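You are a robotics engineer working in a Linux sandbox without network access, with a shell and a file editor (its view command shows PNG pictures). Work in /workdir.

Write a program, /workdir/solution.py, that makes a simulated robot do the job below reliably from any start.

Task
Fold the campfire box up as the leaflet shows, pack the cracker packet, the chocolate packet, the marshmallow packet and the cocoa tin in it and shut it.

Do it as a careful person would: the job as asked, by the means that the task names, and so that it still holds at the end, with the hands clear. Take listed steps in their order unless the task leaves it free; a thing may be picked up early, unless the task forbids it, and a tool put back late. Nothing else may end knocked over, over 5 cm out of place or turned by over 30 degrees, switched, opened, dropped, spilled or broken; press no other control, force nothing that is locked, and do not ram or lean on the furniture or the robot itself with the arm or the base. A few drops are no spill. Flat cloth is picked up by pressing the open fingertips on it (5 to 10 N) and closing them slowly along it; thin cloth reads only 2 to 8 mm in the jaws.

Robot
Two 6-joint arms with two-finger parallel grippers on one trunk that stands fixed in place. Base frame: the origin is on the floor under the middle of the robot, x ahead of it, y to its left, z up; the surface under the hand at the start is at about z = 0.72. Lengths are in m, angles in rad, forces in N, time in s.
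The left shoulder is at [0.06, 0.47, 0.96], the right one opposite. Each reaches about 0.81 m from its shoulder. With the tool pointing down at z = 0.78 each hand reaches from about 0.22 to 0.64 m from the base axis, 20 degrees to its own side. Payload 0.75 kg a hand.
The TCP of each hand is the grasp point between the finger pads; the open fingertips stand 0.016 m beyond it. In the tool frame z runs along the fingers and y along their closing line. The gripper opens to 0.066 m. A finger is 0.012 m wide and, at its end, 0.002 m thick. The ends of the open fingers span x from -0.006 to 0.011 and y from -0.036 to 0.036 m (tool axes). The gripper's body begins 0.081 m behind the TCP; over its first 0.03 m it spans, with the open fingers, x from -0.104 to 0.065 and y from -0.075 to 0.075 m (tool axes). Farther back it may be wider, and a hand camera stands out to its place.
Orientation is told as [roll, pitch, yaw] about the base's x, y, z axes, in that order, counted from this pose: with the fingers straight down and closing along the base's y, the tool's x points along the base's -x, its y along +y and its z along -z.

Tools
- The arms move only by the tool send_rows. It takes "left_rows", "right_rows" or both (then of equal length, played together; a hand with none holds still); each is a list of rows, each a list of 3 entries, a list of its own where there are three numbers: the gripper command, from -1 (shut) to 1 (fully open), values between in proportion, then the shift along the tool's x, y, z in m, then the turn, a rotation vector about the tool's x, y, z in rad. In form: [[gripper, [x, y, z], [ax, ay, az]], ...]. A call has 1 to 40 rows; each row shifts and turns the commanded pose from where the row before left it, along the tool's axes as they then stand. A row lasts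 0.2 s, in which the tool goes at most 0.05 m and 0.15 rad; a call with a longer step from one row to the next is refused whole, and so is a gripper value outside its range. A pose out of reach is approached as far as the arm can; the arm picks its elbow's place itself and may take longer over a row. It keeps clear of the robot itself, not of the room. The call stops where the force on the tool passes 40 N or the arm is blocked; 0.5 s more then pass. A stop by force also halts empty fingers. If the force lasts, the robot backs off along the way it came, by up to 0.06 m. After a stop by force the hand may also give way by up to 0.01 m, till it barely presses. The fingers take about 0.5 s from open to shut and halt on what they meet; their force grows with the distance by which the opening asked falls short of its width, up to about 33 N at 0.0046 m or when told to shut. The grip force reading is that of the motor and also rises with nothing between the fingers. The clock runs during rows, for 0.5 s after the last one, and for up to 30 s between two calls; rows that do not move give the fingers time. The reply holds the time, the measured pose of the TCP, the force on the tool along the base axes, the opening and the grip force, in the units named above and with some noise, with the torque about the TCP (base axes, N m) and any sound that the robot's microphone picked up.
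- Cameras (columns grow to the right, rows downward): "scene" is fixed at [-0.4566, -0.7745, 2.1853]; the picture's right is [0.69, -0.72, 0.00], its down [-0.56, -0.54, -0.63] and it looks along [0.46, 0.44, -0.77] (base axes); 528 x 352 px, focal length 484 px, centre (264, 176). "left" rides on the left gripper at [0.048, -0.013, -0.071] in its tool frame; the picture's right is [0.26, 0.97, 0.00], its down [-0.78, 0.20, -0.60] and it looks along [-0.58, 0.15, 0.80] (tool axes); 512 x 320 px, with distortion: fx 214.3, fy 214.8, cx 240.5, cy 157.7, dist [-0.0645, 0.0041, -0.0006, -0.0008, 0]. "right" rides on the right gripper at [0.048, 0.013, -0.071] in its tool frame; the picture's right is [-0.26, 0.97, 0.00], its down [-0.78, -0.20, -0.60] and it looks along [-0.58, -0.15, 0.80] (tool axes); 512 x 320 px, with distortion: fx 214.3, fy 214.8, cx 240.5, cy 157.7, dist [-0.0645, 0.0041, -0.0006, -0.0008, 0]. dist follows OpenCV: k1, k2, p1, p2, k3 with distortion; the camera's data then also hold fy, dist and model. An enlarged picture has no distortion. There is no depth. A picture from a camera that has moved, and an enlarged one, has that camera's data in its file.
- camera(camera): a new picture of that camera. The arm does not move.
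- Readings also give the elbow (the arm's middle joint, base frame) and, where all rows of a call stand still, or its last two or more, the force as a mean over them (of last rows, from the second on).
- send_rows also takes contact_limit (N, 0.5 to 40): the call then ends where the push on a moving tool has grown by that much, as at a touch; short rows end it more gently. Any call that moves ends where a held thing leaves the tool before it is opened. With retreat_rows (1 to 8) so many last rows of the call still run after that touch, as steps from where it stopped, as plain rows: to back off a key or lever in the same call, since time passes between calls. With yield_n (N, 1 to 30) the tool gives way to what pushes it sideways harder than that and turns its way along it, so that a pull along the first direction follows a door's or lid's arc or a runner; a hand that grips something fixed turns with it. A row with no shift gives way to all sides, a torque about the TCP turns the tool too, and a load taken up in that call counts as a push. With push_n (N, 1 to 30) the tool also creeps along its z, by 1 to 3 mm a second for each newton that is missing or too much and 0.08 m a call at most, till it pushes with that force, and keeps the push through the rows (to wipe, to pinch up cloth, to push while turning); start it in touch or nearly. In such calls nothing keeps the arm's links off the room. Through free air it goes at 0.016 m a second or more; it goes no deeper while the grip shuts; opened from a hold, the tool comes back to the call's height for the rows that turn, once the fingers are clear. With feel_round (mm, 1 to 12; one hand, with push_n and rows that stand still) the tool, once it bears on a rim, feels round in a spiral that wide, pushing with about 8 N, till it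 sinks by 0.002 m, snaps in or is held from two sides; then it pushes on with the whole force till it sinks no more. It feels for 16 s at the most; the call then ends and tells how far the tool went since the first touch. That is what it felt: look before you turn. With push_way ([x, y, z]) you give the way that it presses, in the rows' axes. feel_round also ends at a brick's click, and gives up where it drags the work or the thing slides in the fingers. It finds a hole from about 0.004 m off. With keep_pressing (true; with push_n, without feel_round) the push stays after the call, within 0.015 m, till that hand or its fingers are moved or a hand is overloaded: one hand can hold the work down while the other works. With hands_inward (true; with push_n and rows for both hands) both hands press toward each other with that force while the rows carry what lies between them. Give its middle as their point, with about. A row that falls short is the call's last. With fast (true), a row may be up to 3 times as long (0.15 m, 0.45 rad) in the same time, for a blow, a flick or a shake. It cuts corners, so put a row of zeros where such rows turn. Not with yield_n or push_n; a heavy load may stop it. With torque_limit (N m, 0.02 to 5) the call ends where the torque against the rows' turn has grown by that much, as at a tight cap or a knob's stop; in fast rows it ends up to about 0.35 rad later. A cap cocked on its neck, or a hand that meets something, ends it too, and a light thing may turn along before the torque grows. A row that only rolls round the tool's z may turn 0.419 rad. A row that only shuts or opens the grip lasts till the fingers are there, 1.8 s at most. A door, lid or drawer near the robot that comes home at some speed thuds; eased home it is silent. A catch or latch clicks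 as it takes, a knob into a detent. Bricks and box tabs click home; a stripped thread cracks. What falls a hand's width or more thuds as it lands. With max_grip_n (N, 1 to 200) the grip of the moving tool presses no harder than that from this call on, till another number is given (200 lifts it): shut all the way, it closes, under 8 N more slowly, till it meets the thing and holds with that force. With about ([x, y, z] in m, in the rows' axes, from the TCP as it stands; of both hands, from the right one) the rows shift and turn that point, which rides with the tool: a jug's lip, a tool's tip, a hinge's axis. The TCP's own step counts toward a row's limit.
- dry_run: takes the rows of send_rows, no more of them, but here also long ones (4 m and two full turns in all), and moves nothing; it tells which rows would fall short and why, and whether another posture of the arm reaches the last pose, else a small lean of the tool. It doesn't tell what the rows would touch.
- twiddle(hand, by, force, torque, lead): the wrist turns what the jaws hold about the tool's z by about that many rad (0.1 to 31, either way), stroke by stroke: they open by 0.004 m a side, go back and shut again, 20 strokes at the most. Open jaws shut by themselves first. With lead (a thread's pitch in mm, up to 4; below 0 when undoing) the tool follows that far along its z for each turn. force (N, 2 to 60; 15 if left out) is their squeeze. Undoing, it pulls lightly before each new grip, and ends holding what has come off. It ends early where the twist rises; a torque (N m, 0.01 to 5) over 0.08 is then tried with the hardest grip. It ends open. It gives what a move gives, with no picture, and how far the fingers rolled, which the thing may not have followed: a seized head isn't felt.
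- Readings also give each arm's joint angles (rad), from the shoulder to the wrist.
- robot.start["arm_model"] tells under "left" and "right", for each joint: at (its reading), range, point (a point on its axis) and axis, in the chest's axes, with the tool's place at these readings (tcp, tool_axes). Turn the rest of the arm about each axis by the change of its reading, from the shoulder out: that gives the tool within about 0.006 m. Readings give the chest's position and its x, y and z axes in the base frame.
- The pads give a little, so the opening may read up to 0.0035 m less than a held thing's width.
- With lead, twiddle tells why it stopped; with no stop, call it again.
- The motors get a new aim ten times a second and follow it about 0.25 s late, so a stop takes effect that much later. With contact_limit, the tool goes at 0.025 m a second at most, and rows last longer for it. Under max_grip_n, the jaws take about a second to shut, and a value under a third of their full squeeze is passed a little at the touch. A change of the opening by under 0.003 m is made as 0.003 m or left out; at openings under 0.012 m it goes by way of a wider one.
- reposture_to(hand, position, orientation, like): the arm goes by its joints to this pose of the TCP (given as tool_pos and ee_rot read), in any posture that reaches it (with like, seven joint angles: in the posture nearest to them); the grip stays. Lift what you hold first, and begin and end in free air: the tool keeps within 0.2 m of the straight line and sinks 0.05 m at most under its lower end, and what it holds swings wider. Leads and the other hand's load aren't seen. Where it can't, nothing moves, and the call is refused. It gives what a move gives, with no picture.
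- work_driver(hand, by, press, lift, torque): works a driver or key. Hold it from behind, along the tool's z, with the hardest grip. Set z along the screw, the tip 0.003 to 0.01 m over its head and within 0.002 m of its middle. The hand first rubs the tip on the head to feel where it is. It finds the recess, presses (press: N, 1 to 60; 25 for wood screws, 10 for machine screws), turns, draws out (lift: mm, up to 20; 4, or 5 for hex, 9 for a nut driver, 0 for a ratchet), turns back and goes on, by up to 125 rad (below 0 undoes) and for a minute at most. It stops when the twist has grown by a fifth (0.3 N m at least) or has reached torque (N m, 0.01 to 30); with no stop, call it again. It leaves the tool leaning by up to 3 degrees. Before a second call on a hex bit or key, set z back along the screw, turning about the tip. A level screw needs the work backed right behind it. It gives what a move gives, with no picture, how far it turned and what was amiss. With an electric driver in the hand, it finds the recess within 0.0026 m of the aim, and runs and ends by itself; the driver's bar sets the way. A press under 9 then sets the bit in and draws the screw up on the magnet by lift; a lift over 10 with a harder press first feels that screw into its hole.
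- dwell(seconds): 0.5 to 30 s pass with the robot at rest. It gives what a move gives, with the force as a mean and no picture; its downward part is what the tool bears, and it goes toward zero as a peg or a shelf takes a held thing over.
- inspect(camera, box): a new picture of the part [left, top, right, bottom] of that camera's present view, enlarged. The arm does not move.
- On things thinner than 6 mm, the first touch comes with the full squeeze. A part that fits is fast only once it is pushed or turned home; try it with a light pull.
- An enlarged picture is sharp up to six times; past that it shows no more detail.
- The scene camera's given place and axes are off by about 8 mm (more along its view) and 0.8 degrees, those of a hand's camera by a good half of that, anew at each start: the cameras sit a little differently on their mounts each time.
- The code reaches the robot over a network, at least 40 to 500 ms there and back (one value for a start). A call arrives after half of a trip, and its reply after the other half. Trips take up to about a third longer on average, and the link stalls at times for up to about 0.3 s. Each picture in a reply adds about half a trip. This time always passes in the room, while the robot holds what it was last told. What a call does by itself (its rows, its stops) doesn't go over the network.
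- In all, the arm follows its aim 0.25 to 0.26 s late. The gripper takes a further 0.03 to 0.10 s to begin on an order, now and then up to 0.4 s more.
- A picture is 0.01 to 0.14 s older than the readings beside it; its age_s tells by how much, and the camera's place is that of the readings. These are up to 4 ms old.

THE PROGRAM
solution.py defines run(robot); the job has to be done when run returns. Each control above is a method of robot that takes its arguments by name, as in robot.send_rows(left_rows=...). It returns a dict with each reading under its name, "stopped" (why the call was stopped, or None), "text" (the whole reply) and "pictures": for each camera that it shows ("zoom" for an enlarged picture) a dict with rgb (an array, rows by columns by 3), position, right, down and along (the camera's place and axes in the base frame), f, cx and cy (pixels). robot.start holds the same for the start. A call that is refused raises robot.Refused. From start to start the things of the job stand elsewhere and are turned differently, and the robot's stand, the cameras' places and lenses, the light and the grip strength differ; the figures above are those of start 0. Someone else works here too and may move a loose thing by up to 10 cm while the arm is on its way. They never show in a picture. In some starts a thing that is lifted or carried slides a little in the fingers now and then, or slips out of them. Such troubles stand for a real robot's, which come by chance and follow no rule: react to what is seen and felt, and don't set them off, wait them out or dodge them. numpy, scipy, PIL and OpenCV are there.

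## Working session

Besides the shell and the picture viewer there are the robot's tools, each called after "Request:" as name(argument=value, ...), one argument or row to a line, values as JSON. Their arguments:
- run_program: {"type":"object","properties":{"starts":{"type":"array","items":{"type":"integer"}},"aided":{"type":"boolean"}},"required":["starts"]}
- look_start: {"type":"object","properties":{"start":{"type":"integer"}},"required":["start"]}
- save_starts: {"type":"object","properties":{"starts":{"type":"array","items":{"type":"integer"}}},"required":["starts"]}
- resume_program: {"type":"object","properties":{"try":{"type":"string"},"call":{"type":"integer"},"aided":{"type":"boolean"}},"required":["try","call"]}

Start 0 reads:
clock: 0.0
left_tool_pos: [0.3457, 0.0691, 1.0131]
left_ee_rot: [0.012, 0.011, -0.005]
left_ft_force: [0.3, 0.7, -1.5]
left_torque: [0.0, -0.01, -0.01]
left_opening: 0.066
left_finger_force: 0.0
left_joint angles: [0.951, 0.499, 0.0, 1.011, 0.002, 1.648, 0.944]
left_elbow: [0.1738, 0.3099, 1.1951]
right_tool_pos: [0.3716, -0.1895, 0.9934]
right_ee_rot: [-0.011, 0.01, 0.002]
right_ft_force: [-1.4, 0.4, -0.3]
right_torque: [0.04, -0.03, 0.0]
right_opening: 0.066
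right_finger_force: 0.0
right_joint angles: [0.733, 0.229, 0.0, 1.496, 0.0, 1.435, 0.73]
right_elbow: [0.1531, -0.3861, 1.2391]
chest position: [0.0, 0.0, 0.9598]
chest axes: [[1.0, -0.0002, 0.0], [0.0002, 1.0, 0.0], [0.0, 0.0, 1.0]]
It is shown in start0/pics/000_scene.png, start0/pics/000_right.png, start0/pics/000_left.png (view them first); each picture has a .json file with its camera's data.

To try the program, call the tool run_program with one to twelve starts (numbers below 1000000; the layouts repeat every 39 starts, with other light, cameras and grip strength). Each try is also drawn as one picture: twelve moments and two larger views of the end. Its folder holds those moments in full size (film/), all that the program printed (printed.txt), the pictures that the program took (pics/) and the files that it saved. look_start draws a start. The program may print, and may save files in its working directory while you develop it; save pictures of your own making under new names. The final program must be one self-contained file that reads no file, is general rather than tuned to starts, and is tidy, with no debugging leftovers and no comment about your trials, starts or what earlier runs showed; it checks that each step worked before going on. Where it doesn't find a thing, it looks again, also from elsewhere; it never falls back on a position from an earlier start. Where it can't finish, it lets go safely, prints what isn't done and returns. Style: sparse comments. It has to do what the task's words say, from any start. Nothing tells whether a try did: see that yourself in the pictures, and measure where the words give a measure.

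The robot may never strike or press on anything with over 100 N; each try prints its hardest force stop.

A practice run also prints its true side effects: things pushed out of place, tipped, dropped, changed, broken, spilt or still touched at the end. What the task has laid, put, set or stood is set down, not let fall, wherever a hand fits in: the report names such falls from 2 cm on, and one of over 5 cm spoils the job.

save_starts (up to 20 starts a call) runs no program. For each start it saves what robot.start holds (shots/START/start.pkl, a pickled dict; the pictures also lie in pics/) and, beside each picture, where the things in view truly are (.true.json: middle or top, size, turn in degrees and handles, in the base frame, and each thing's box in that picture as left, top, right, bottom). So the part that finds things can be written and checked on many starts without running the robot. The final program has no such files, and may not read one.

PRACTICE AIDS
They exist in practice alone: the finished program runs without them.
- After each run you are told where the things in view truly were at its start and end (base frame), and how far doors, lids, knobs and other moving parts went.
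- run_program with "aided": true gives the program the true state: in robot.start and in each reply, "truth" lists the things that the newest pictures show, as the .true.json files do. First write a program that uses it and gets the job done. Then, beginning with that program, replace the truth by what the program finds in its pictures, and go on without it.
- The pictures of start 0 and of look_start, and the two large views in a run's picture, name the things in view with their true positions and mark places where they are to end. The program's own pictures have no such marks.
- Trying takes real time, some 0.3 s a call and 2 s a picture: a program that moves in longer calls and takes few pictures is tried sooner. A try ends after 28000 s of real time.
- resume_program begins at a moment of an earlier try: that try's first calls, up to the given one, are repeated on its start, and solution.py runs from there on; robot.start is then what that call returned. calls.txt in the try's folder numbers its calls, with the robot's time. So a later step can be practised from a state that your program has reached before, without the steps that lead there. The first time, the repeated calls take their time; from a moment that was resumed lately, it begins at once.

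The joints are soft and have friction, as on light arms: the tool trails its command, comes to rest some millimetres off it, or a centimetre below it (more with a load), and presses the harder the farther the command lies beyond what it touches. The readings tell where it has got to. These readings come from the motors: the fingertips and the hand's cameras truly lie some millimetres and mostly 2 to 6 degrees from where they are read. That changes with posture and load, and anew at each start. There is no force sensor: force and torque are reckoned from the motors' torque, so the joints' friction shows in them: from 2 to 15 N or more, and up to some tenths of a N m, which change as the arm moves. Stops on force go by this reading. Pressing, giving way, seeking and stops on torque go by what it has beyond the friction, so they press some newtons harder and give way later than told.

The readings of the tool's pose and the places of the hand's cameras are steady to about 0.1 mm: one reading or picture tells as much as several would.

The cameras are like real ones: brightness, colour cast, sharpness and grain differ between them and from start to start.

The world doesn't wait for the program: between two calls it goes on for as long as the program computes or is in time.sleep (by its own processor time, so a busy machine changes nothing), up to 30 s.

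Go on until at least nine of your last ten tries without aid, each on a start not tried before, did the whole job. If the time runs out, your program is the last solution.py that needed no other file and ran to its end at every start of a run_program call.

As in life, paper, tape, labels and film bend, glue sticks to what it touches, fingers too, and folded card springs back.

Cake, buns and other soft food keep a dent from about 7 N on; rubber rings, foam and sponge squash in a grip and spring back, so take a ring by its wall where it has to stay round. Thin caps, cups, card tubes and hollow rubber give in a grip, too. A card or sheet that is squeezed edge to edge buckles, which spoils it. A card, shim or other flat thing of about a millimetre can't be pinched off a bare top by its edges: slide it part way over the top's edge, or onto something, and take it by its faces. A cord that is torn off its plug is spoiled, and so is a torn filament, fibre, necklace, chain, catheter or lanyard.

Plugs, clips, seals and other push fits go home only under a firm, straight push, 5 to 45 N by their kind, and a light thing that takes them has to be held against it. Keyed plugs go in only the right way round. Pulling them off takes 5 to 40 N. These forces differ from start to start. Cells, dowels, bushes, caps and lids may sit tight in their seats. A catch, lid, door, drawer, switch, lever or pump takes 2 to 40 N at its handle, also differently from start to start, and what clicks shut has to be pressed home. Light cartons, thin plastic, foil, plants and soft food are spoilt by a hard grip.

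```bash
cd /workdir; ls -laR . | head -50; nproc; free -g; python3 -c "import numpy, scipy, cv2, PIL; print(numpy.__version__, scipy.__version__, cv2.__version__, PIL.__version__)"; python3 --version
```

```text
.:
total 16
drwxr-xr-x  4 agent agent 4096 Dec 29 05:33 .
drwxr-xr-x 22 root  root  4096 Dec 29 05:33 ..
drwxr-xr-x  2 agent agent 4096 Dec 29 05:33 pics
drwxr-xr-x  3 agent agent 4096 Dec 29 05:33 start0

./pics:
total 8
drwxr-xr-x 2 agent agent 4096 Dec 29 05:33 .
drwxr-xr-x 4 agent agent 4096 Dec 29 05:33 ..

./start0:
total 12
drwxr-xr-x 3 agent agent 4096 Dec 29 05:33 .
drwxr-xr-x 4 agent agent 4096 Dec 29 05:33 ..
drwxr-xr-x 2 agent agent 4096 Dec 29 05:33 pics

./start0/pics:
total 820
drwxr-xr-x 2 agent agent   4096 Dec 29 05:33 .
drwxr-xr-x 3 agent agent   4096 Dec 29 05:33 ..
-rw-r--r-- 1 agent agent    278 Jan  1  1970 000_left.json
-rw-r--r-- 1 agent agent 233040 Jan  1  1970 000_left.png
-rw-r--r-- 1 agent agent    277 Jan  1  1970 000_right.json
-rw-r--r-- 1 agent agent 231837 Jan  1  1970 000_right.png
-rw-r--r-- 1 agent agent    199 Jan  1  1970 000_scene.json
-rw-r--r-- 1 agent agent 351269 Jan  1  1970 000_scene.png
2
               total        used        free      shared  buff/cache   available
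Mem:               3           0           3           0           0           3
Swap:              0           0           0
2.3.5 1.16.1 4.12.0 12.3.0
Python 3.13.15
```

View /workdir/start0/pics/000_scene.png

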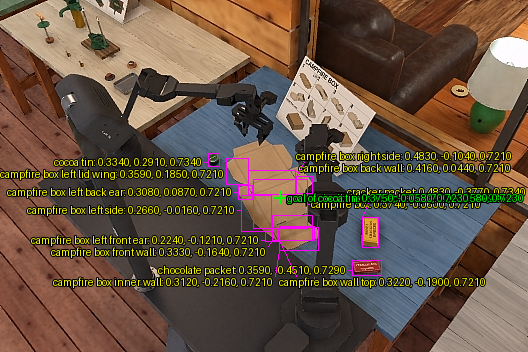

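View /workdir/start0/pics/000_right.png

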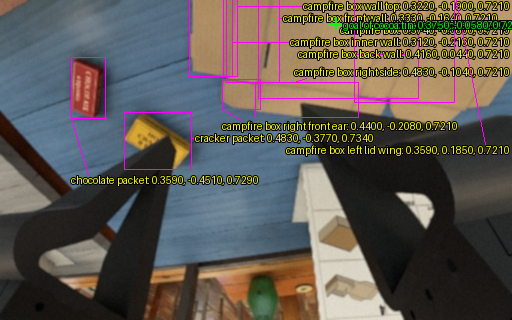

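View /workdir/start0/pics/000_left.png

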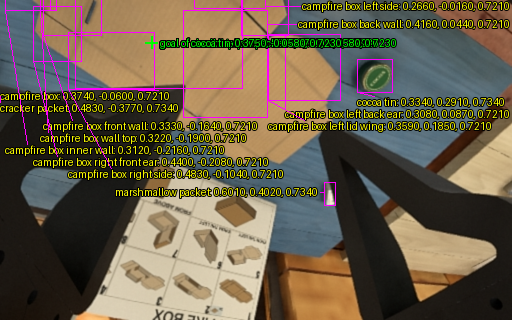

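Request:
save_starts(
  starts=[0,1,2,3,4,5,6,7,8,9,10,11,12,13,14,15,16,17,18,19],
)

```text
shots/0: start.pkl, pics/000_scene.true.json, pics/000_right.true.json, pics/000_left.true.json
shots/1: start.pkl, pics/000_scene.true.json, pics/000_right.true.json, pics/000_left.true.json
shots/2: start.pkl, pics/000_scene.true.json, pics/000_right.true.json, pics/000_left.true.json
shots/3: start.pkl, pics/000_scene.true.json, pics/000_right.true.json, pics/000_left.true.json
shots/4: start.pkl, pics/000_scene.true.json, pics/000_right.true.json, pics/000_left.true.json
shots/5: start.pkl, pics/000_scene.true.json, pics/000_right.true.json, pics/000_left.true.json
shots/6: start.pkl, pics/000_scene.true.json, pics/000_right.true.json, pics/000_left.true.json
shots/7: start.pkl, pics/000_scene.true.json, pics/000_right.true.json, pics/000_left.true.json
shots/8: start.pkl, pics/000_scene.true.json, pics/000_right.true.json, pics/000_left.true.json
shots/9: start.pkl, pics/000_scene.true.json, pics/000_right.true.json, pics/000_left.true.json
shots/10: start.pkl, pics/000_scene.true.json, pics/000_right.true.json, pics/000_left.true.json
shots/11: start.pkl, pics/000_scene.true.json, pics/000_right.true.json, pics/000_left.true.json
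shots/12: start.pkl, pics/000_scene.true.json, pics/000_right.true.json, pics/000_left.true.json
shots/13: start.pkl, pics/000_scene.true.json, pics/000_right.true.json, pics/000_left.true.json
shots/14: start.pkl, pics/000_scene.true.json, pics/000_right.true.json, pics/000_left.true.json
shots/15: start.pkl, pics/000_scene.true.json, pics/000_right.true.json, pics/000_left.true.json
shots/16: start.pkl, pics/000_scene.true.json, pics/000_right.true.json, pics/000_left.true.json
shots/17: start.pkl, pics/000_scene.true.json, pics/000_right.true.json, pics/000_left.true.json
shots/18: start.pkl, pics/000_scene.true.json, pics/000_right.true.json, pics/000_left.true.json
shots/19: start.pkl, pics/000_scene.true.json, pics/000_right.true.json, pics/000_left.true.json
```

```bash
cd /workdir; cat start0/pics/*.json; ls -R shots | head -40
```

```text
{"position": [0.2993, 0.0567, 1.0836], "right": [-0.2503, 0.9681, 0.0154], "down": [0.7831, 0.1931, 0.5911], "along": [0.5693, 0.1601, -0.8064], "f": 214.3, "cx": 240.5, "cy": 157.7, "fy": 214.8, "dist": [-0.0645, 0.0041, -0.0006, -0.0008, 0], "model": "radial", "age_s": 0.088}{"position": [0.3253, -0.1757, 1.065], "right": [0.2535, 0.9673, -0.0131], "down": [0.7826, -0.197, 0.5906], "along": [0.5687, -0.16, -0.8069], "f": 214.3, "cx": 240.5, "cy": 157.7, "fy": 214.8, "dist": [-0.0645, 0.0041, -0.0006, -0.0008, 0], "model": "radial", "age_s": 0.091}{"position": [-0.4566, -0.7745, 2.1853], "right": [0.6929, -0.721, 0.0], "down": [-0.5571, -0.5354, -0.6348], "along": [0.4577, 0.4398, -0.7727], "f": 483.6, "cx": 264.0, "cy": 176.0, "age_s": 0.105}shots:
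0
1
10
11
12
13
14
15
16
17
18
19
2
3
4
5
6
7
8
9

shots/0:
pics
start.pkl

shots/0/pics:
000_left.json
000_left.png
000_left.true.json
000_right.json
000_right.png
000_right.true.json
000_scene.json
000_scene.png
000_scene.true.json

shots/1:
pics
start.pkl
```

Request:
save_starts(
  starts=[20,21,22,23,24,25,26,27,28,29,30,31,32,33,34,35,36,37,38],
)

```text
shots/20: start.pkl, pics/000_scene.true.json, pics/000_right.true.json, pics/000_left.true.json
shots/21: start.pkl, pics/000_scene.true.json, pics/000_right.true.json, pics/000_left.true.json
shots/22: start.pkl, pics/000_scene.true.json, pics/000_right.true.json, pics/000_left.true.json
shots/23: start.pkl, pics/000_scene.true.json, pics/000_right.true.json, pics/000_left.true.json
shots/24: start.pkl, pics/000_scene.true.json, pics/000_right.true.json, pics/000_left.true.json
shots/25: start.pkl, pics/000_scene.true.json, pics/000_right.true.json, pics/000_left.true.json
shots/26: start.pkl, pics/000_scene.true.json, pics/000_right.true.json, pics/000_left.true.json
shots/27: start.pkl, pics/000_scene.true.json, pics/000_right.true.json, pics/000_left.true.json
shots/28: start.pkl, pics/000_scene.true.json, pics/000_right.true.json, pics/000_left.true.json
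shots/29: start.pkl, pics/000_scene.true.json, pics/000_right.true.json, pics/000_left.true.json
shots/30: start.pkl, pics/000_scene.true.json, pics/000_right.true.json, pics/000_left.true.json
shots/31: start.pkl, pics/000_scene.true.json, pics/000_right.true.json, pics/000_left.true.json
shots/32: start.pkl, pics/000_scene.true.json, pics/000_right.true.json, pics/000_left.true.json
shots/33: start.pkl, pics/000_scene.true.json, pics/000_right.true.json, pics/000_left.true.json
shots/34: start.pkl, pics/000_scene.true.json, pics/000_right.true.json, pics/000_left.true.json
shots/35: start.pkl, pics/000_scene.true.json, pics/000_right.true.json, pics/000_left.true.json
shots/36: start.pkl, pics/000_scene.true.json, pics/000_right.true.json, pics/000_left.true.json
shots/37: start.pkl, pics/000_scene.true.json, pics/000_right.true.json, pics/000_left.true.json
shots/38: start.pkl, pics/000_scene.true.json, pics/000_right.true.json, pics/000_left.true.json
```

```bash
cd /workdir; cat shots/0/pics/000_scene.true.json; echo; python3 -c "
import pickle
s=pickle.load(open('shots/0/start.pkl','rb'))
for k,v in s.items():
    if k=='pictures':
        for c,p in v.items(): print(c,{a:(b.shape if a=='rgb' else b) for a,b in p.items()})
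    else: print(k,':',v)
"
```

```text
{"time_s": 0.0, "things": [{"name": "campfire box", "centre": [0.374, -0.06, 0.721], "size": [0.183, 0.173, 0.003], "yaw": -22.0, "tilt": 0, "foot_top_z": [0.72, 0.723], "box": [253, 179, 307, 228]}, {"name": "cracker packet", "centre": [0.483, -0.377, 0.734], "size": [0.105, 0.054, 0.028], "yaw": 34.0, "tilt": 0, "foot_top_z": [0.72, 0.748], "box": [362, 217, 378, 247]}, {"name": "campfire box inside", "top": [0.375, -0.058, 0.723], "size": [0.156, 0.136], "yaw": -22.0}, {"name": "chocolate packet", "centre": [0.359, -0.451, 0.729], "size": [0.09, 0.04, 0.018], "yaw": -42.0, "tilt": 0, "foot_top_z": [0.72, 0.738], "box": [352, 260, 381, 275]}, {"name": "marshmallow packet", "centre": [0.601, 0.402, 0.734], "size": [0.058, 0.052, 0.028], "yaw": -150.0, "tilt": 0, "foot_top_z": [0.72, 0.748]}, {"name": "cocoa tin", "centre": [0.334, 0.291, 0.734], "size": [0.045, 0.045, 0.028], "yaw": 168.0, "tilt": 0, "foot_top_z": [0.72, 0.748], "box": [208, 153, 219, 166]}, {"name": "campfire box front wall", "centre": [0.333, -0.164, 0.721], "moves": "turns", "axis": [-0.93, 0.37, 0.0], "pivot": [0.342, -0.14, 0.721], "now": -0.0, "shut_open": [90.0, 0.0], "box": [272, 215, 312, 240]}, {"name": "campfire box wall top", "centre": [0.322, -0.19, 0.721], "moves": "turns", "axis": [-0.93, 0.37, 0.0], "pivot": [0.323, -0.187, 0.721], "now": -0.0, "shut_open": [90.0, 0.0], "box": [279, 226, 314, 240]}, {"name": "campfire box inner wall", "centre": [0.312, -0.216, 0.721], "handles": [[0.305, -0.231, 0.721]], "moves": "turns", "axis": [-0.93, 0.37, 0.0], "pivot": [0.321, -0.193, 0.721], "now": -0.0, "shut_open": [90.0, 0.0], "box": [279, 227, 318, 250]}, {"name": "campfire box right front ear", "centre": [0.44, -0.208, 0.721], "handles": [[0.428, -0.227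, 0.721]], "moves": "turns", "axis": [-0.93, 0.37, 0.0], "pivot": [0.452, -0.181, 0.721], "now": -0.0, "shut_open": [90.0, 0.0]}, {"name": "campfire box left back ear", "centre": [0.308, 0.087, 0.721], "handles": [[0.325, 0.103, 0.721]], "moves": "turns", "axis": [0.93, -0.37, 0.0], "pivot": [0.297, 0.061, 0.721], "now": 0.0, "shut_open": [90.0, 0.0], "box": [238, 185, 252, 199]}, {"name": "campfire box back wall", "centre": [0.416, 0.044, 0.721], "moves": "turns", "axis": [0.93, -0.37, 0.0], "pivot": [0.407, 0.02, 0.721], "now": -0.0, "shut_open": [90.0, 0.0], "box": [248, 170, 295, 194]}, {"name": "campfire box right side", "centre": [0.483, -0.104, 0.721], "moves": "turns", "axis": [-0.37, -0.93, 0.0], "pivot": [0.459, -0.094, 0.721], "now": 0.0, "shut_open": [90.0, 0.0], "box": [296, 176, 312, 193]}, {"name": "campfire box left side", "centre": [0.266, -0.016, 0.721], "moves": "turns", "axis": [0.37, 0.93, 0.0], "pivot": [0.29, -0.026, 0.721], "now": 0.0, "shut_open": [90.0, 0.0], "box": [241, 195, 271, 231]}, {"name": "campfire box left lid wing", "centre": [0.359, 0.185, 0.721], "handles": [[0.349, 0.201, 0.721]], "moves": "turns", "axis": [0.37, 0.93, 0.0], "pivot": [0.375, 0.175, 0.721], "now": 0.0, "shut_open": [90.0, 0.0], "box": [226, 158, 248, 184]}, {"name": "campfire box left front ear", "centre": [0.224, -0.121, 0.721], "handles": [[0.225, -0.146, 0.721]], "moves": "turns", "axis": [-0.93, 0.37, 0.0], "pivot": [0.235, -0.093, 0.721], "now": -0.0, "shut_open": [90.0, 0.0], "box": [265, 228, 278, 241]}]}
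stopped : None
text : clock: 0.0
left_tool_pos: [0.3457, 0.0691, 1.0131]
left_ee_rot: [0.012, 0.011, -0.005]
left_ft_force: [0.3, 0.7, -1.5]
left_torque: [0.0, -0.01, -0.01]
left_opening: 0.066
left_finger_force: 0.0
left_joint angles: [0.951, 0.499, 0.0, 1.011, 0.002, 1.648, 0.944]
left_elbow: [0.1738, 0.3099, 1.1951]
right_tool_pos: [0.3716, -0.1895, 0.9934]
right_ee_rot: [-0.011, 0.01, 0.002]
right_ft_force: [-1.4, 0.4, -0.3]
right_torque: [0.04, -0.03, 0.0]
right_opening: 0.066
right_finger_force: 0.0
right_joint angles: [0.733, 0.229, 0.0, 1.496, 0.0, 1.435, 0.73]
right_elbow: [0.1531, -0.3861, 1.2391]
chest position: [0.0, 0.0, 0.9598]
chest axes: [[1.0, -0.0002, 0.0], [0.0002, 1.0, 0.0], [0.0, 0.0, 1.0]]
clock : 0.0
left_tool_pos : [0.3457, 0.0691, 1.0131]
left_ee_rot : [0.012, 0.011, -0.005]
left_ft_force : [0.3, 0.7, -1.5]
left_torque : [0.0, -0.01, -0.01]
left_opening : 0.066
left_finger_force : 0.0
left_joint angles : [0.951, 0.499, 0.0, 1.011, 0.002, 1.648, 0.944]
left_elbow : [0.1738, 0.3099, 1.1951]
right_tool_pos : [0.3716, -0.1895, 0.9934]
right_ee_rot : [-0.011, 0.01, 0.002]
right_ft_force : [-1.4, 0.4, -0.3]
right_torque : [0.04, -0.03, 0.0]
right_opening : 0.066
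right_finger_force : 0.0
right_joint angles : [0.733, 0.229, 0.0, 1.496, 0.0, 1.435, 0.73]
right_elbow : [0.1531, -0.3861, 1.2391]
chest position : [0.0, 0.0, 0.9598]
chest axes : [[1.0, -0.0002, 0.0], [0.0002, 1.0, 0.0], [0.0, 0.0, 1.0]]
scene {'position': array([-0.4566, -0.7745,  2.1853]), 'right': array([ 0.6929, -0.721 ,  0.    ]), 'down': array([-0.5571, -0.5354, -0.6348]), 'along': array([ 0.4577,  0.4398, -0.7727]), 'f': 483.6, 'cx': 264.0, 'cy': 176.0, 'age_s': 0.105, 'rgb': (352, 528, 3)}
right {'position': array([ 0.3253, -0.1757,  1.065 ]), 'right': array([ 0.2535,  0.9673, -0.0131]), 'down': array([ 0.7826, -0.197 ,  0.5906]), 'along': array([ 0.5687, -0.16  , -0.8069]), 'f': 214.3, 'cx': 240.5, 'cy': 157.7, 'fy': 214.8, 'dist': array([-0.0645,  0.0041, -0.0006, -0.0008,  0.    ]), 'model': 'radial', 'age_s': 0.091, 'rgb': (320, 512, 3)}
left {'position': array([0.2993, 0.0567, 1.0836]), 'right': array([-0.2503,  0.9681,  0.0154]), 'down': array([0.7831, 0.1931, 0.5911]), 'along': array([ 0.5693,  0.1601, -0.8064]), 'f': 214.3, 'cx': 240.5, 'cy': 157.7, 'fy': 214.8, 'dist': array([-0.0645,  0.0041, -0.0006, -0.0008,  0.    ]), 'model': 'radial', 'age_s': 0.088, 'rgb': (320, 512, 3)}
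arm_model : {'left': {'at': [0.95103, 0.49986, 0.0, 1.01107, 0.00175, 1.64759, 0.94475], 'range': [[-3.05433, 3.05433], [-1.81514, 1.22173], [0.0, 0.0], [0.03491, 3.10669], [-3.05433, 3.05433], [-1.8326, 2.19911], [-3.05433, 3.05433]], 'point': [[0.06, 0.47, -0.0481], [0.06, 0.47, 0.0], [0.06, 0.47, 0.0], [0.1739, 0.3104, 0.2347], [0.2898, 0.1479, 0.2467], [0.3478, 0.0666, 0.2527], [0.3466, 0.068, 0.148]], 'axis': [[0.0, 0.0, -1.0], [0.814, 0.5808, 0.0], [0.0, 0.0, 0.0], [0.814, 0.5808, 0.0], [-0.5798, 0.8126, -0.0598], [0.8141, 0.5807, -0.0018], [0.0113, -0.0128, 0.9999]], 'slides': [False, False, False, False, False, False, False], 'tcp': [0.3456, 0.0692, 0.053], 'tool_axes': [[-0.9999, 0.0056, 0.0106], [0.0057, 0.9999, 0.0127], [-0.0105, 0.0128, -0.9999]]}, 'right': {'at': [0.73339, 0.22811, 0.0, 1.49505, -0.00052, 1.43466, 0.72972], 'range': [[-3.05433, 3.05433], [-1.81514, 1.22173], [0.0, 0.0], [0.03491, 3.10669], [-3.05433, 3.05433], [-1.8326, 2.19911], [-3.05433, 3.05433]], 'point': [[0.06, -0.47, -0.048], [0.06, -0.47, 0.0], [0.06, -0.47, 0.0], [0.1535, -0.3858, 0.2788], [0.3004, -0.2534, 0.2484], [0.3738, -0.1873, 0.2332], [0.3726, -0.1885, 0.1285]], 'axis': [[0.0, 0.0, 1.0], [-0.6694, 0.7429, 0.0], [0.0, 0.0, 0.0], [-0.6694, 0.7429, 0.0], [0.7343, 0.6616, -0.1517], [-0.6694, 0.7429, -0.0005], [-0.0117, -0.0112, -0.9999]], 'slides': [False, False, False, False, False, False, False], 'tcp': [0.3715, -0.1895, 0.0335], 'tool_axes': [[-0.9999, -0.0028, 0.011], [-0.0029, 0.9999, -0.0112], [-0.0109, -0.0112, -0.9999]]}}
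```

```bash
cd /workdir; cat > /tmp/lst.py <<'E'
import json,glob
for s in range(39):
    T={}
    for c in ['scene','left','right']:
        for t in json.load(open(f'shots/{s}/pics/000_{c}.true.json'))['things']:
            T[t['name']]=t
    def f(n):
        t=T.get(n)
        if not t: return '-'
        return f"{t['centre'][:2]} {t['size']} {t['yaw']}"
    print(s,'BOX',f('campfire box'),T.get('campfire box inside',{}).get('size'),T['campfire box']['foot_top_z'],'| CR',f('cracker packet'),'| CH',f('chocolate packet'),'| MM',f('marshmallow packet'),'| TIN',f('cocoa tin'))
names=set()
for f in glob.glob('shots/*/pics/*.true.json'):
    for t in json.load(open(f))['things']: names.add(t['name'])
print(names)
E
python3 /tmp/lst.py
python3 -c "
from PIL import Image
ims=[Image.open(f'shots/{s}/pics/000_scene.png') for s in range(12)]
W=Image.new('RGB',(528*3,352*4))
for i,m in enumerate(ims): W.paste(m,(528*(i%3),352*(i//3)))
W.save('/tmp/m.png')
"
```

```text
0 BOX [0.374, -0.06] [0.183, 0.173, 0.003] -22.0 [0.156, 0.136] [0.72, 0.723] | CR [0.483, -0.377] [0.105, 0.054, 0.028] 34.0 | CH [0.359, -0.451] [0.09, 0.04, 0.018] -42.0 | MM [0.601, 0.402] [0.058, 0.052, 0.028] -150.0 | TIN [0.334, 0.291] [0.045, 0.045, 0.028] 168.0
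1 BOX [0.377, 0.015] [0.183, 0.173, 0.003] 30.0 [0.156, 0.136] [0.72, 0.723] | CR [0.498, -0.342] [0.105, 0.054, 0.028] -158.0 | CH [0.277, -0.264] [0.09, 0.04, 0.018] 114.0 | MM [0.576, 0.421] [0.058, 0.052, 0.028] 63.0 | TIN [0.41, 0.407] [0.045, 0.045, 0.028] -116.0
2 BOX [0.41, -0.009] [0.183, 0.173, 0.003] -7.0 [0.156, 0.136] [0.72, 0.723] | CR [0.58, -0.298] [0.105, 0.054, 0.028] 128.0 | CH [0.45, -0.364] [0.09, 0.04, 0.018] -122.0 | MM [0.596, 0.399] [0.058, 0.052, 0.028] -98.0 | TIN [0.402, 0.413] [0.045, 0.045, 0.028] 51.0
3 BOX [0.453, 0.069] [0.183, 0.173, 0.003] 154.0 [0.156, 0.136] [0.72, 0.723] | CR [0.234, -0.292] [0.105, 0.054, 0.028] 89.0 | CH [0.342, -0.414] [0.09, 0.04, 0.018] 1.0 | MM [0.417, 0.332] [0.058, 0.052, 0.028] -82.0 | TIN [0.271, 0.315] [0.045, 0.045, 0.028] -137.0
4 BOX [0.396, -0.025] [0.183, 0.173, 0.003] 34.0 [0.156, 0.136] [0.72, 0.723] | CR [0.367, -0.263] [0.105, 0.054, 0.028] 38.0 | CH [0.543, -0.365] [0.09, 0.04, 0.018] -56.0 | MM [0.511, 0.453] [0.058, 0.052, 0.028] -20.0 | TIN [0.454, 0.54] [0.045, 0.045, 0.028] 96.0
5 BOX [0.352, -0.169] [0.183, 0.173, 0.003] -13.0 [0.156, 0.136] [0.72, 0.723] | CR [0.537, -0.426] [0.105, 0.054, 0.028] 85.0 | CH [0.301, -0.465] [0.09, 0.04, 0.018] 92.0 | MM [0.475, 0.24] [0.058, 0.052, 0.028] -66.0 | TIN [0.408, 0.334] [0.045, 0.045, 0.028] 139.0
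6 BOX [0.332, 0.004] [0.183, 0.173, 0.003] -21.0 [0.156, 0.136] [0.72, 0.723] | CR [0.589, -0.322] [0.105, 0.054, 0.028] -29.0 | CH [0.419, -0.282] [0.09, 0.04, 0.018] 28.0 | MM [0.315, 0.385] [0.058, 0.052, 0.028] -87.0 | TIN [0.625, 0.285] [0.045, 0.045, 0.028] -95.0
7 BOX [0.418, 0.036] [0.183, 0.173, 0.003] -8.0 [0.156, 0.136] [0.72, 0.723] | CR [0.662, -0.3] [0.105, 0.054, 0.028] 116.0 | CH [0.463, -0.38] [0.09, 0.04, 0.018] 87.0 | MM [0.355, 0.424] [0.058, 0.052, 0.028] 136.0 | TIN [0.574, 0.41] [0.045, 0.045, 0.028] -64.0
8 BOX [0.393, -0.123] [0.183, 0.173, 0.003] 13.0 [0.156, 0.136] [0.72, 0.723] | CR [0.719, -0.278] [0.105, 0.054, 0.028] 130.0 | CH [0.38, -0.412] [0.09, 0.04, 0.018] 127.0 | MM [0.505, 0.335] [0.058, 0.052, 0.028] 131.0 | TIN [0.321, 0.338] [0.045, 0.045, 0.028] 108.0
9 BOX [0.389, -0.027] [0.183, 0.173, 0.003] 4.0 [0.156, 0.136] [0.72, 0.723] | CR [0.514, -0.362] [0.105, 0.054, 0.028] -89.0 | CH [0.392, -0.342] [0.09, 0.04, 0.018] -27.0 | MM [0.636, 0.292] [0.058, 0.052, 0.028] 155.0 | TIN [0.46, 0.386] [0.045, 0.045, 0.028] 32.0
10 BOX [0.377, -0.041] [0.183, 0.173, 0.003] -5.0 [0.156, 0.136] [0.72, 0.723] | CR [0.684, -0.338] [0.105, 0.054, 0.028] 48.0 | CH [0.376, -0.333] [0.09, 0.04, 0.018] 48.0 | MM [0.522, 0.396] [0.058, 0.052, 0.028] 176.0 | TIN [0.31, 0.348] [0.045, 0.045, 0.028] -38.0
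11 BOX [0.351, 0.007] [0.183, 0.173, 0.003] -37.0 [0.156, 0.136] [0.72, 0.723] | CR [0.515, -0.317] [0.105, 0.054, 0.028] -17.0 | CH [0.338, -0.41] [0.09, 0.04, 0.018] -110.0 | MM [0.292, 0.389] [0.058, 0.052, 0.028] 37.0 | TIN [0.427, 0.345] [0.045, 0.045, 0.028] -83.0
12 BOX [0.367, 0.038] [0.183, 0.173, 0.003] 12.0 [0.156, 0.136] [0.72, 0.723] | CR [0.615, -0.229] [0.105, 0.054, 0.028] 164.0 | CH [0.359, -0.272] [0.09, 0.04, 0.018] 131.0 | MM [0.618, 0.459] [0.058, 0.052, 0.028] -41.0 | TIN [0.561, 0.35] [0.045, 0.045, 0.028] 36.0
13 BOX [0.466, 0.004] [0.183, 0.173, 0.003] -3.0 [0.156, 0.136] [0.72, 0.723] | CR [0.642, -0.325] [0.105, 0.054, 0.028] 53.0 | CH [0.383, -0.306] [0.09, 0.04, 0.018] -78.0 | MM [0.656, 0.338] [0.058, 0.052, 0.028] -101.0 | TIN [0.354, 0.445] [0.045, 0.045, 0.028] -46.0
14 BOX [0.482, 0.033] [0.183, 0.173, 0.003] -14.0 [0.156, 0.136] [0.72, 0.723] | CR [0.556, -0.444] [0.105, 0.054, 0.028] -133.0 | CH [0.542, -0.248] [0.09, 0.04, 0.018] -118.0 | MM [0.513, 0.473] [0.058, 0.052, 0.028] -117.0 | TIN [0.331, 0.317] [0.045, 0.045, 0.028] 129.0
15 BOX [0.458, -0.087] [0.183, 0.173, 0.003] 20.0 [0.156, 0.136] [0.72, 0.723] | CR [0.554, -0.341] [0.105, 0.054, 0.028] 70.0 | CH [0.341, -0.371] [0.09, 0.04, 0.018] -70.0 | MM [0.679, 0.362] [0.058, 0.052, 0.028] 122.0 | TIN [0.421, 0.32] [0.045, 0.045, 0.028] 165.0
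16 BOX [0.396, 0.033] [0.183, 0.173, 0.003] -31.0 [0.156, 0.136] [0.72, 0.723] | CR [0.579, -0.412] [0.105, 0.054, 0.028] 61.0 | CH [0.452, -0.258] [0.09, 0.04, 0.018] -17.0 | MM [0.58, 0.402] [0.058, 0.052, 0.028] -34.0 | TIN [0.347, 0.371] [0.045, 0.045, 0.028] 7.0
17 BOX [0.449, -0.212] [0.183, 0.173, 0.003] 2.0 [0.156, 0.136] [0.72, 0.723] | CR [0.315, -0.426] [0.105, 0.054, 0.028] -164.0 | CH [0.459, -0.536] [0.09, 0.04, 0.018] 66.0 | MM [0.367, 0.191] [0.058, 0.052, 0.028] 79.0 | TIN [0.273, 0.277] [0.045, 0.045, 0.028] -155.0
18 BOX [0.407, -0.177] [0.183, 0.173, 0.003] 9.0 [0.156, 0.136] [0.72, 0.723] | CR [0.521, -0.47] [0.105, 0.054, 0.028] 146.0 | CH [0.325, -0.481] [0.09, 0.04, 0.018] -74.0 | MM [0.501, 0.343] [0.058, 0.052, 0.028] 170.0 | TIN [0.467, 0.207] [0.045, 0.045, 0.028] -43.0
19 BOX [0.457, -0.041] [0.183, 0.173, 0.003] 11.0 [0.156, 0.136] [0.72, 0.723] | CR [0.609, -0.427] [0.105, 0.054, 0.028] -152.0 | CH [0.325, -0.458] [0.09, 0.04, 0.018] 34.0 | MM [0.303, 0.42] [0.058, 0.052, 0.028] -171.0 | TIN [0.577, 0.347] [0.045, 0.045, 0.028] -69.0
20 BOX [0.46, -0.149] [0.183, 0.173, 0.003] 12.0 [0.156, 0.136] [0.72, 0.723] | CR [0.687, -0.315] [0.105, 0.054, 0.028] -157.0 | CH [0.37, -0.401] [0.09, 0.04, 0.018] 119.0 | MM [0.471, 0.347] [0.058, 0.052, 0.028] -118.0 | TIN [0.328, 0.217] [0.045, 0.045, 0.028] 98.0
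21 BOX [0.413, -0.077] [0.183, 0.173, 0.003] 7.0 [0.156, 0.136] [0.72, 0.723] | CR [0.683, -0.37] [0.105, 0.054, 0.028] 39.0 | CH [0.454, -0.346] [0.09, 0.04, 0.018] -92.0 | MM [0.404, 0.392] [0.058, 0.052, 0.028] -12.0 | TIN [0.524, 0.312] [0.045, 0.045, 0.028] 164.0
22 BOX [0.448, -0.009] [0.183, 0.173, 0.003] -16.0 [0.156, 0.136] [0.72, 0.723] | CR [0.609, -0.299] [0.105, 0.054, 0.028] -127.0 | CH [0.373, -0.283] [0.09, 0.04, 0.018] 161.0 | MM [0.427, 0.408] [0.058, 0.052, 0.028] 63.0 | TIN [0.338, 0.205] [0.045, 0.045, 0.028] -164.0
23 BOX [0.433, -0.18] [0.183, 0.173, 0.003] 12.0 [0.156, 0.136] [0.72, 0.723] | CR [0.62, -0.39] [0.105, 0.054, 0.028] -171.0 | CH [0.348, -0.451] [0.09, 0.04, 0.018] -152.0 | MM [0.496, 0.197] [0.058, 0.052, 0.028] 70.0 | TIN [0.378, 0.217] [0.045, 0.045, 0.028] -47.0
24 BOX [0.46, -0.153] [0.183, 0.173, 0.003] 11.0 [0.156, 0.136] [0.72, 0.723] | CR [0.534, -0.449] [0.105, 0.054, 0.028] 62.0 | CH [0.405, -0.446] [0.09, 0.04, 0.018] 59.0 | MM [0.545, 0.243] [0.058, 0.052, 0.028] 174.0 | TIN [0.404, 0.264] [0.045, 0.045, 0.028] 13.0
25 BOX [0.418, 0.075] [0.183, 0.173, 0.003] -25.0 [0.156, 0.136] [0.72, 0.723] | CR [0.647, -0.273] [0.105, 0.054, 0.028] -175.0 | CH [0.495, -0.23] [0.09, 0.04, 0.018] -138.0 | MM [0.656, 0.471] [0.058, 0.052, 0.028] 42.0 | TIN [0.414, 0.443] [0.045, 0.045, 0.028] 9.0
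26 BOX [0.47, 0.027] [0.183, 0.173, 0.003] 0.0 [0.156, 0.136] [0.72, 0.723] | CR [0.597, -0.326] [0.105, 0.054, 0.028] 37.0 | CH [0.24, -0.205] [0.09, 0.04, 0.018] -84.0 | MM [0.556, 0.467] [0.058, 0.052, 0.028] 87.0 | TIN [0.257, 0.416] [0.045, 0.045, 0.028] -74.0
27 BOX [0.466, 0.033] [0.183, 0.173, 0.003] 169.0 [0.156, 0.136] [0.72, 0.723] | CR [0.55, -0.378] [0.105, 0.054, 0.028] 12.0 | CH [0.346, -0.366] [0.09, 0.04, 0.018] 147.0 | MM [0.717, 0.233] [0.058, 0.052, 0.028] 90.0 | TIN [0.458, 0.337] [0.045, 0.045, 0.028] -63.0
28 BOX [0.407, -0.024] [0.183, 0.173, 0.003] 11.0 [0.156, 0.136] [0.72, 0.723] | CR [0.575, -0.434] [0.105, 0.054, 0.028] 157.0 | CH [0.339, -0.39] [0.09, 0.04, 0.018] -95.0 | MM [0.377, 0.411] [0.058, 0.052, 0.028] -23.0 | TIN [0.564, 0.265] [0.045, 0.045, 0.028] 177.0
29 BOX [0.349, -0.07] [0.183, 0.173, 0.003] 4.0 [0.156, 0.136] [0.72, 0.723] | CR [0.568, -0.438] [0.105, 0.054, 0.028] 55.0 | CH [0.428, -0.421] [0.09, 0.04, 0.018] -138.0 | MM [0.535, 0.354] [0.058, 0.052, 0.028] -93.0 | TIN [0.452, 0.369] [0.045, 0.045, 0.028] 167.0
30 BOX [0.411, -0.002] [0.183, 0.173, 0.003] -18.0 [0.156, 0.136] [0.72, 0.723] | CR [0.57, -0.334] [0.105, 0.054, 0.028] 85.0 | CH [0.46, -0.254] [0.09, 0.04, 0.018] -14.0 | MM [0.614, 0.424] [0.058, 0.052, 0.028] 104.0 | TIN [0.505, 0.407] [0.045, 0.045, 0.028] 106.0
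31 BOX [0.438, -0.042] [0.183, 0.173, 0.003] -2.0 [0.156, 0.136] [0.72, 0.723] | CR [0.518, -0.384] [0.105, 0.054, 0.028] 53.0 | CH [0.635, -0.235] [0.09, 0.04, 0.018] -137.0 | MM [0.554, 0.365] [0.058, 0.052, 0.028] 39.0 | TIN [0.39, 0.437] [0.045, 0.045, 0.028] 151.0
32 BOX [0.399, -0.117] [0.183, 0.173, 0.003] 19.0 [0.156, 0.136] [0.72, 0.723] | CR [0.446, -0.521] [0.105, 0.054, 0.028] 142.0 | CH [0.325, -0.388] [0.09, 0.04, 0.018] -27.0 | MM [0.597, 0.213] [0.058, 0.052, 0.028] 1.0 | TIN [0.369, 0.43] [0.045, 0.045, 0.028] 36.0
33 BOX [0.43, -0.004] [0.183, 0.173, 0.003] 16.0 [0.156, 0.136] [0.72, 0.723] | CR [0.408, -0.322] [0.105, 0.054, 0.028] 132.0 | CH [0.609, -0.375] [0.09, 0.04, 0.018] 95.0 | MM [0.688, 0.311] [0.058, 0.052, 0.028] -101.0 | TIN [0.445, 0.445] [0.045, 0.045, 0.028] -163.0
34 BOX [0.413, -0.063] [0.183, 0.173, 0.003] 23.0 [0.156, 0.136] [0.72, 0.723] | CR [0.433, -0.498] [0.105, 0.054, 0.028] 74.0 | CH [0.333, -0.497] [0.09, 0.04, 0.018] -67.0 | MM [0.556, 0.334] [0.058, 0.052, 0.028] -10.0 | TIN [0.551, 0.209] [0.045, 0.045, 0.028] -90.0
35 BOX [0.467, 0.011] [0.183, 0.173, 0.003] 4.0 [0.156, 0.136] [0.72, 0.723] | CR [0.518, -0.394] [0.105, 0.054, 0.028] 92.0 | CH [0.622, -0.238] [0.09, 0.04, 0.018] 32.0 | MM [0.333, 0.385] [0.058, 0.052, 0.028] 123.0 | TIN [0.485, 0.43] [0.045, 0.045, 0.028] 48.0
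36 BOX [0.373, -0.09] [0.183, 0.173, 0.003] 4.0 [0.156, 0.136] [0.72, 0.723] | CR [0.551, -0.37] [0.105, 0.054, 0.028] -30.0 | CH [0.331, -0.38] [0.09, 0.04, 0.018] 70.0 | MM [0.597, 0.32] [0.058, 0.052, 0.028] -124.0 | TIN [0.284, 0.406] [0.045, 0.045, 0.028] 44.0
37 BOX [0.437, -0.141] [0.183, 0.173, 0.003] 31.0 [0.156, 0.136] [0.72, 0.723] | CR [0.691, -0.37] [0.105, 0.054, 0.028] -124.0 | CH [0.473, -0.421] [0.09, 0.04, 0.018] -55.0 | MM [0.555, 0.339] [0.058, 0.052, 0.028] 90.0 | TIN [0.392, 0.217] [0.045, 0.045, 0.028] -133.0
38 BOX [0.45, 0.079] [0.183, 0.173, 0.003] 179.0 [0.156, 0.136] [0.72, 0.723] | CR [0.61, -0.377] [0.105, 0.054, 0.028] 137.0 | CH [0.296, -0.306] [0.09, 0.04, 0.018] 126.0 | MM [0.286, 0.333] [0.058, 0.052, 0.028] -164.0 | TIN [0.401, 0.507] [0.045, 0.045, 0.028] 67.0
{'marshmallow packet', 'campfire box right side', 'campfire box inner wall', 'campfire box front wall', 'campfire box lid', 'campfire box left lid wing', 'campfire box', 'campfire box back wall', 'campfire box right front ear', 'campfire box left front ear', 'campfire box left back ear', 'campfire box wall top', 'campfire box inside', 'campfire box left side', 'cocoa tin', 'cracker packet', 'campfire box lid flap', 'campfire box right back ear', 'campfire box right lid wing', 'chocolate packet'}
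```

View /tmp/m.png

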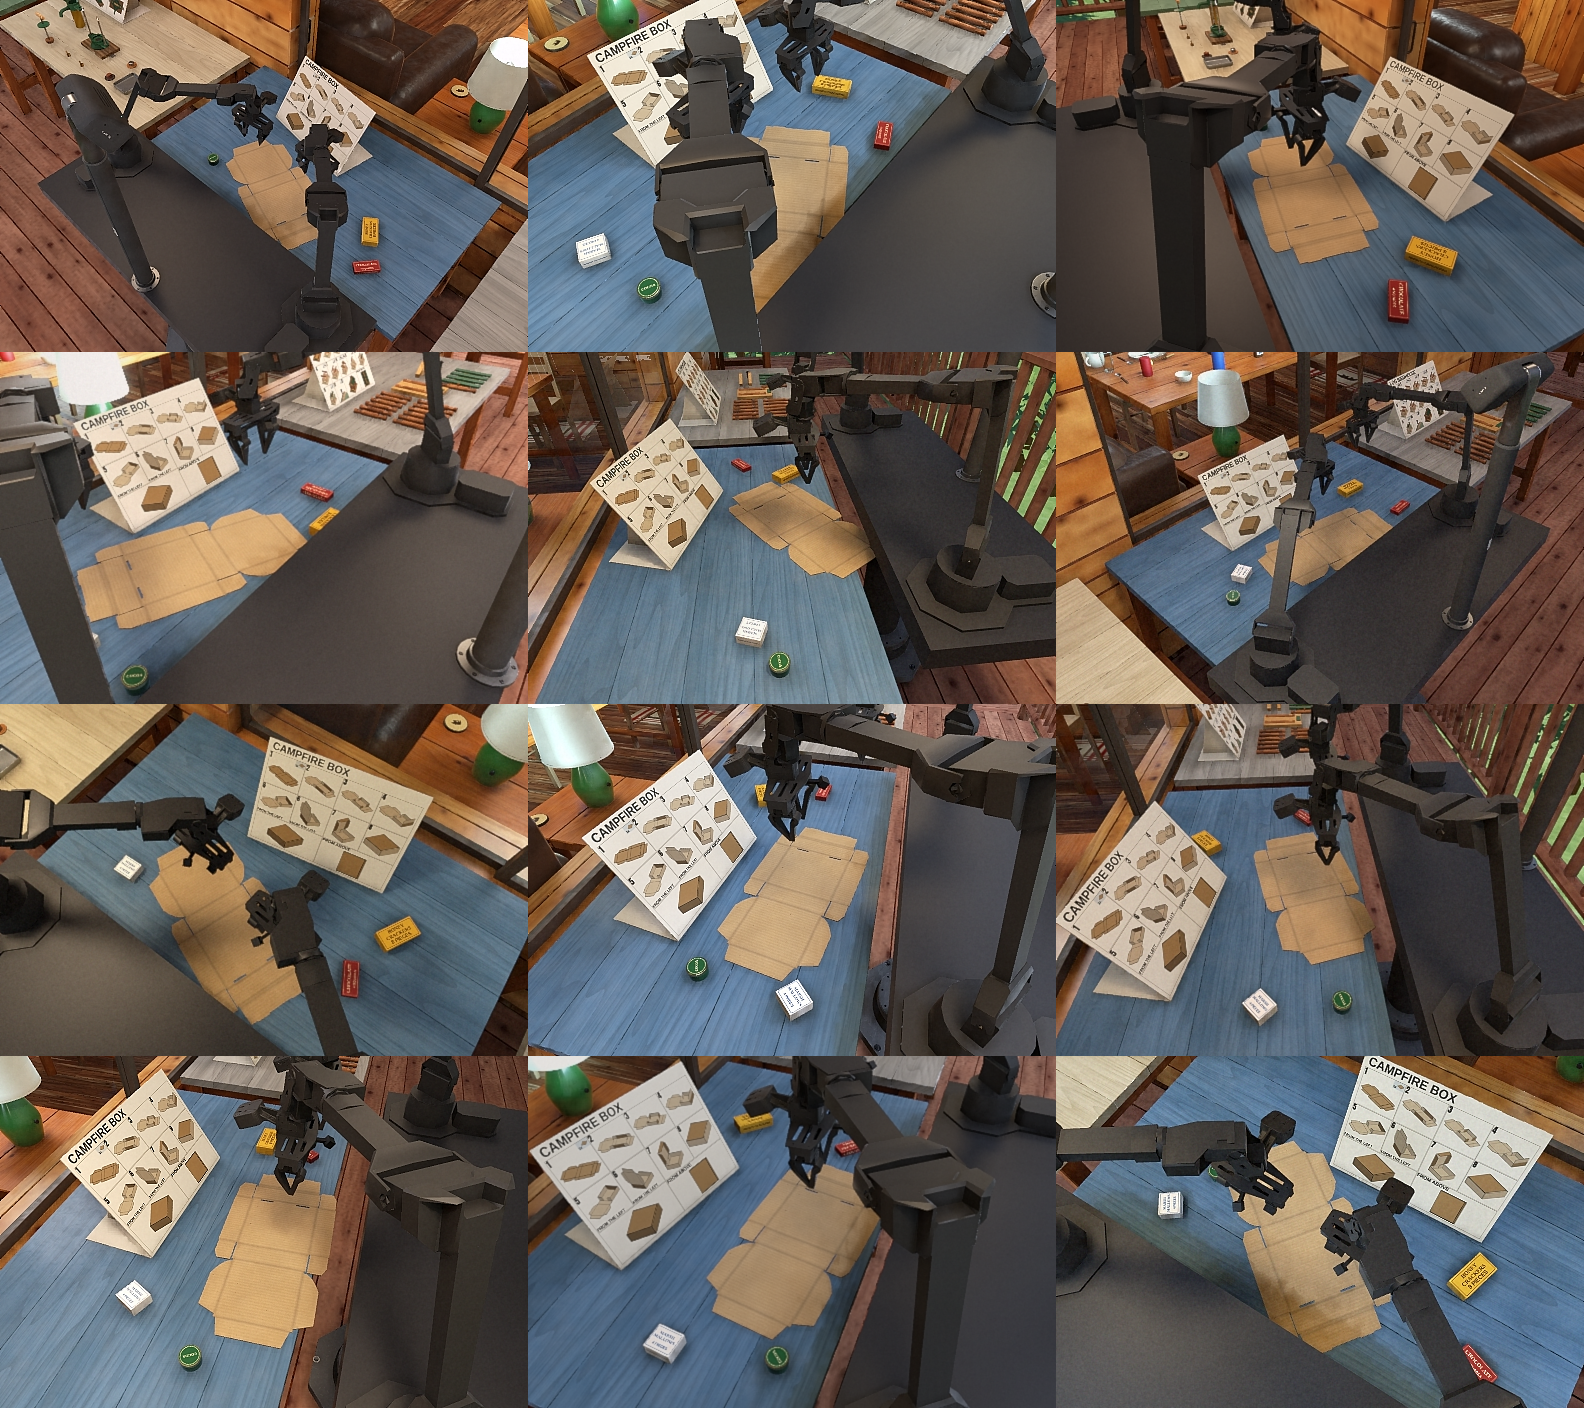

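```bash
cd /workdir; cat > /tmp/parts.py <<'E'
import json,glob,numpy as np
from collections import defaultdict
D=defaultdict(list)
for s in range(39):
    T={}
    for c in ['scene','left','right']:
        for t in json.load(open(f'shots/{s}/pics/000_{c}.true.json'))['things']:
            T[t['name']]=t
    b=T['campfire box']; 
    c=np.array(b['centre'])
    # yaw from pivots
    a=np.radians(b['yaw'])
    R=np.array([[np.cos(a),np.sin(a),0],[-np.sin(a),np.cos(a),0],[0,0,1]])
    for n,t in T.items():
        if 'pivot' in t:
            h=t.get('handles',[[np.nan]*3])[0]
            D[n].append(np.r_[R@(np.array(t['centre'])-c),R@(np.array(t['pivot'])-c),R@np.array(t['axis']),R@(np.array(h)-c),t['shut_open'],t['now']])
        if n=='campfire box inside': D[n].append(np.r_[R@(np.array(t['top'])-c)])
np.set_printoptions(precision=4,suppress=True,linewidth=200)
for n,v in D.items():
    v=np.array(v); print(f'{n:32s}',len(v),np.median(v,0)); print(' '*35,np.std(v,0))
E
python3 /tmp/parts.py
cat > solution.py <<'E'
import numpy as np
def run(robot):
    r=robot.inspect(camera='scene',box=[70,15,240,190])
    r=robot.inspect(camera='scene',box=[70,15,160,110])
    r=robot.inspect(camera='scene',box=[130,15,220,110])
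    r=robot.inspect(camera='scene',box=[70,80,160,175])
    r=robot.inspect(camera='scene',box=[130,70,220,165])
    print({k:v for k,v in r.items() if k!='pictures'})
    print({k:(v.shape if k=='rgb' else v) for k,v in r['pictures']['zoom'].items()})
E
```

```text
campfire box inside              39 [0.0001 0.002  0.002 ]
                                    [0.0005 0.0005 0.    ]
campfire box front wall          37 [-0.0002 -0.1118  0.     -0.     -0.0867  0.     -1.      0.0005  0.         nan     nan     nan 90.      0.      0.    ]
                                    [0.0008 0.0004 0.     0.0006 0.0004 0.     0.0023 0.0064 0.        nan    nan    nan 0.     0.     0.    ]
campfire box wall top            37 [ 0.0002 -0.1402  0.     -0.     -0.1366  0.     -1.      0.0005  0.         nan     nan     nan 90.      0.      0.    ]
                                    [0.0008 0.0004 0.     0.0009 0.0004 0.     0.0025 0.0065 0.        nan    nan    nan 0.     0.     0.    ]
campfire box inner wall          35 [-0.     -0.1681  0.      0.0002 -0.1434  0.     -1.     -0.0001  0.      0.0001 -0.1846  0.     90.      0.      0.    ]
                                    [0.0009 0.0003 0.     0.0009 0.0004 0.     0.0024 0.0063 0.     0.001  0.0004 0.     0.     0.     0.    ]
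campfire box right front ear     19 [ 0.1164 -0.1127  0.      0.1173 -0.0834  0.     -1.0002 -0.0001  0.      0.1122 -0.1353  0.     90.      0.      0.    ]
                                    [0.0007 0.0008 0.     0.0004 0.0009 0.     0.0027 0.0058 0.     0.0007 0.0008 0.     0.     0.     0.    ]
campfire box left back ear       32 [-0.1164  0.1113  0.     -0.1173  0.0833  0.      1.     -0.0002  0.     -0.1061  0.1327  0.     90.      0.      0.    ]
                                    [0.0007 0.0008 0.     0.0006 0.0008 0.     0.0024 0.0066 0.     0.0009 0.0007 0.     0.     0.     0.    ]
campfire box back wall           34 [ 0.      0.1117  0.      0.0001  0.0866  0.      1.      0.0001  0.         nan     nan     nan 90.      0.      0.    ]
                                    [0.0007 0.0004 0.     0.0006 0.0003 0.     0.0024 0.0066 0.        nan    nan    nan 0.     0.     0.    ]
campfire box right side          10 [ 0.117  -0.0003  0.      0.0915  0.      0.     -0.0004 -1.0003  0.         nan     nan     nan 90.      0.      0.    ]
                                    [0.0005 0.0006 0.     0.0004 0.0006 0.     0.0056 0.0026 0.        nan    nan    nan 0.     0.     0.    ]
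campfire box left side           28 [-0.1168  0.0001  0.     -0.0916  0.0002  0.      0.0002  1.      0.         nan     nan     nan 90.      0.      0.    ]
                                    [0.0004 0.0007 0.     0.0004 0.0006 0.     0.006  0.0023 0.        nan    nan    nan 0.     0.     0.    ]
campfire box left lid wing       33 [-0.1062  0.2215  0.     -0.087   0.2183  0.     -0.0001  1.      0.     -0.1207  0.233   0.     90.      0.      0.    ]
                                    [0.0012 0.0007 0.     0.0013 0.0006 0.     0.0064 0.0023 0.     0.0013 0.0008 0.     0.     0.     0.    ]
campfire box left front ear      31 [-0.1165 -0.1124  0.     -0.1174 -0.0832  0.     -1.     -0.0001  0.     -0.1065 -0.135   0.     90.      0.      0.    ]
                                    [0.0008 0.0007 0.     0.0007 0.0007 0.     0.0023 0.0064 0.     0.0008 0.0007 0.     0.     0.     0.    ]
campfire box right lid wing      21 [ 0.1065  0.2215  0.      0.0873  0.2181  0.      0.0001 -1.      0.      0.1215  0.233   0.     90.      0.      0.    ]
                                    [0.0014 0.0008 0.     0.0013 0.0007 0.     0.0066 0.0027 0.     0.0015 0.0009 0.     0.     0.     0.    ]
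campfire box right back ear      12 [ 0.116   0.1112  0.      0.1171  0.0833  0.      0.9987  0.0023  0.      0.1119  0.1328  0.     90.      0.      0.    ]
                                    [0.0008 0.0009 0.     0.0007 0.0008 0.     0.0028 0.0054 0.     0.0007 0.0007 0.     0.     0.     0.    ]
campfire box lid                 36 [ 0.0001  0.2183  0.      0.      0.1366  0.      1.     -0.0002  0.         nan     nan     nan 90.      0.      0.    ]
                                    [0.0014 0.0004 0.     0.0008 0.0004 0.     0.0025 0.0065 0.        nan    nan    nan 0.     0.     0.    ]
campfire box lid flap            25 [ 0.0002  0.3202  0.     -0.0006  0.2995  0.      1.     -0.0013  0.      0.      0.3337  0.     90.      0.      0.    ]
                                    [0.002  0.0004 0.     0.0019 0.0004 0.     0.0022 0.0074 0.     0.002  0.0003 0.     0.     0.     0.    ]
```

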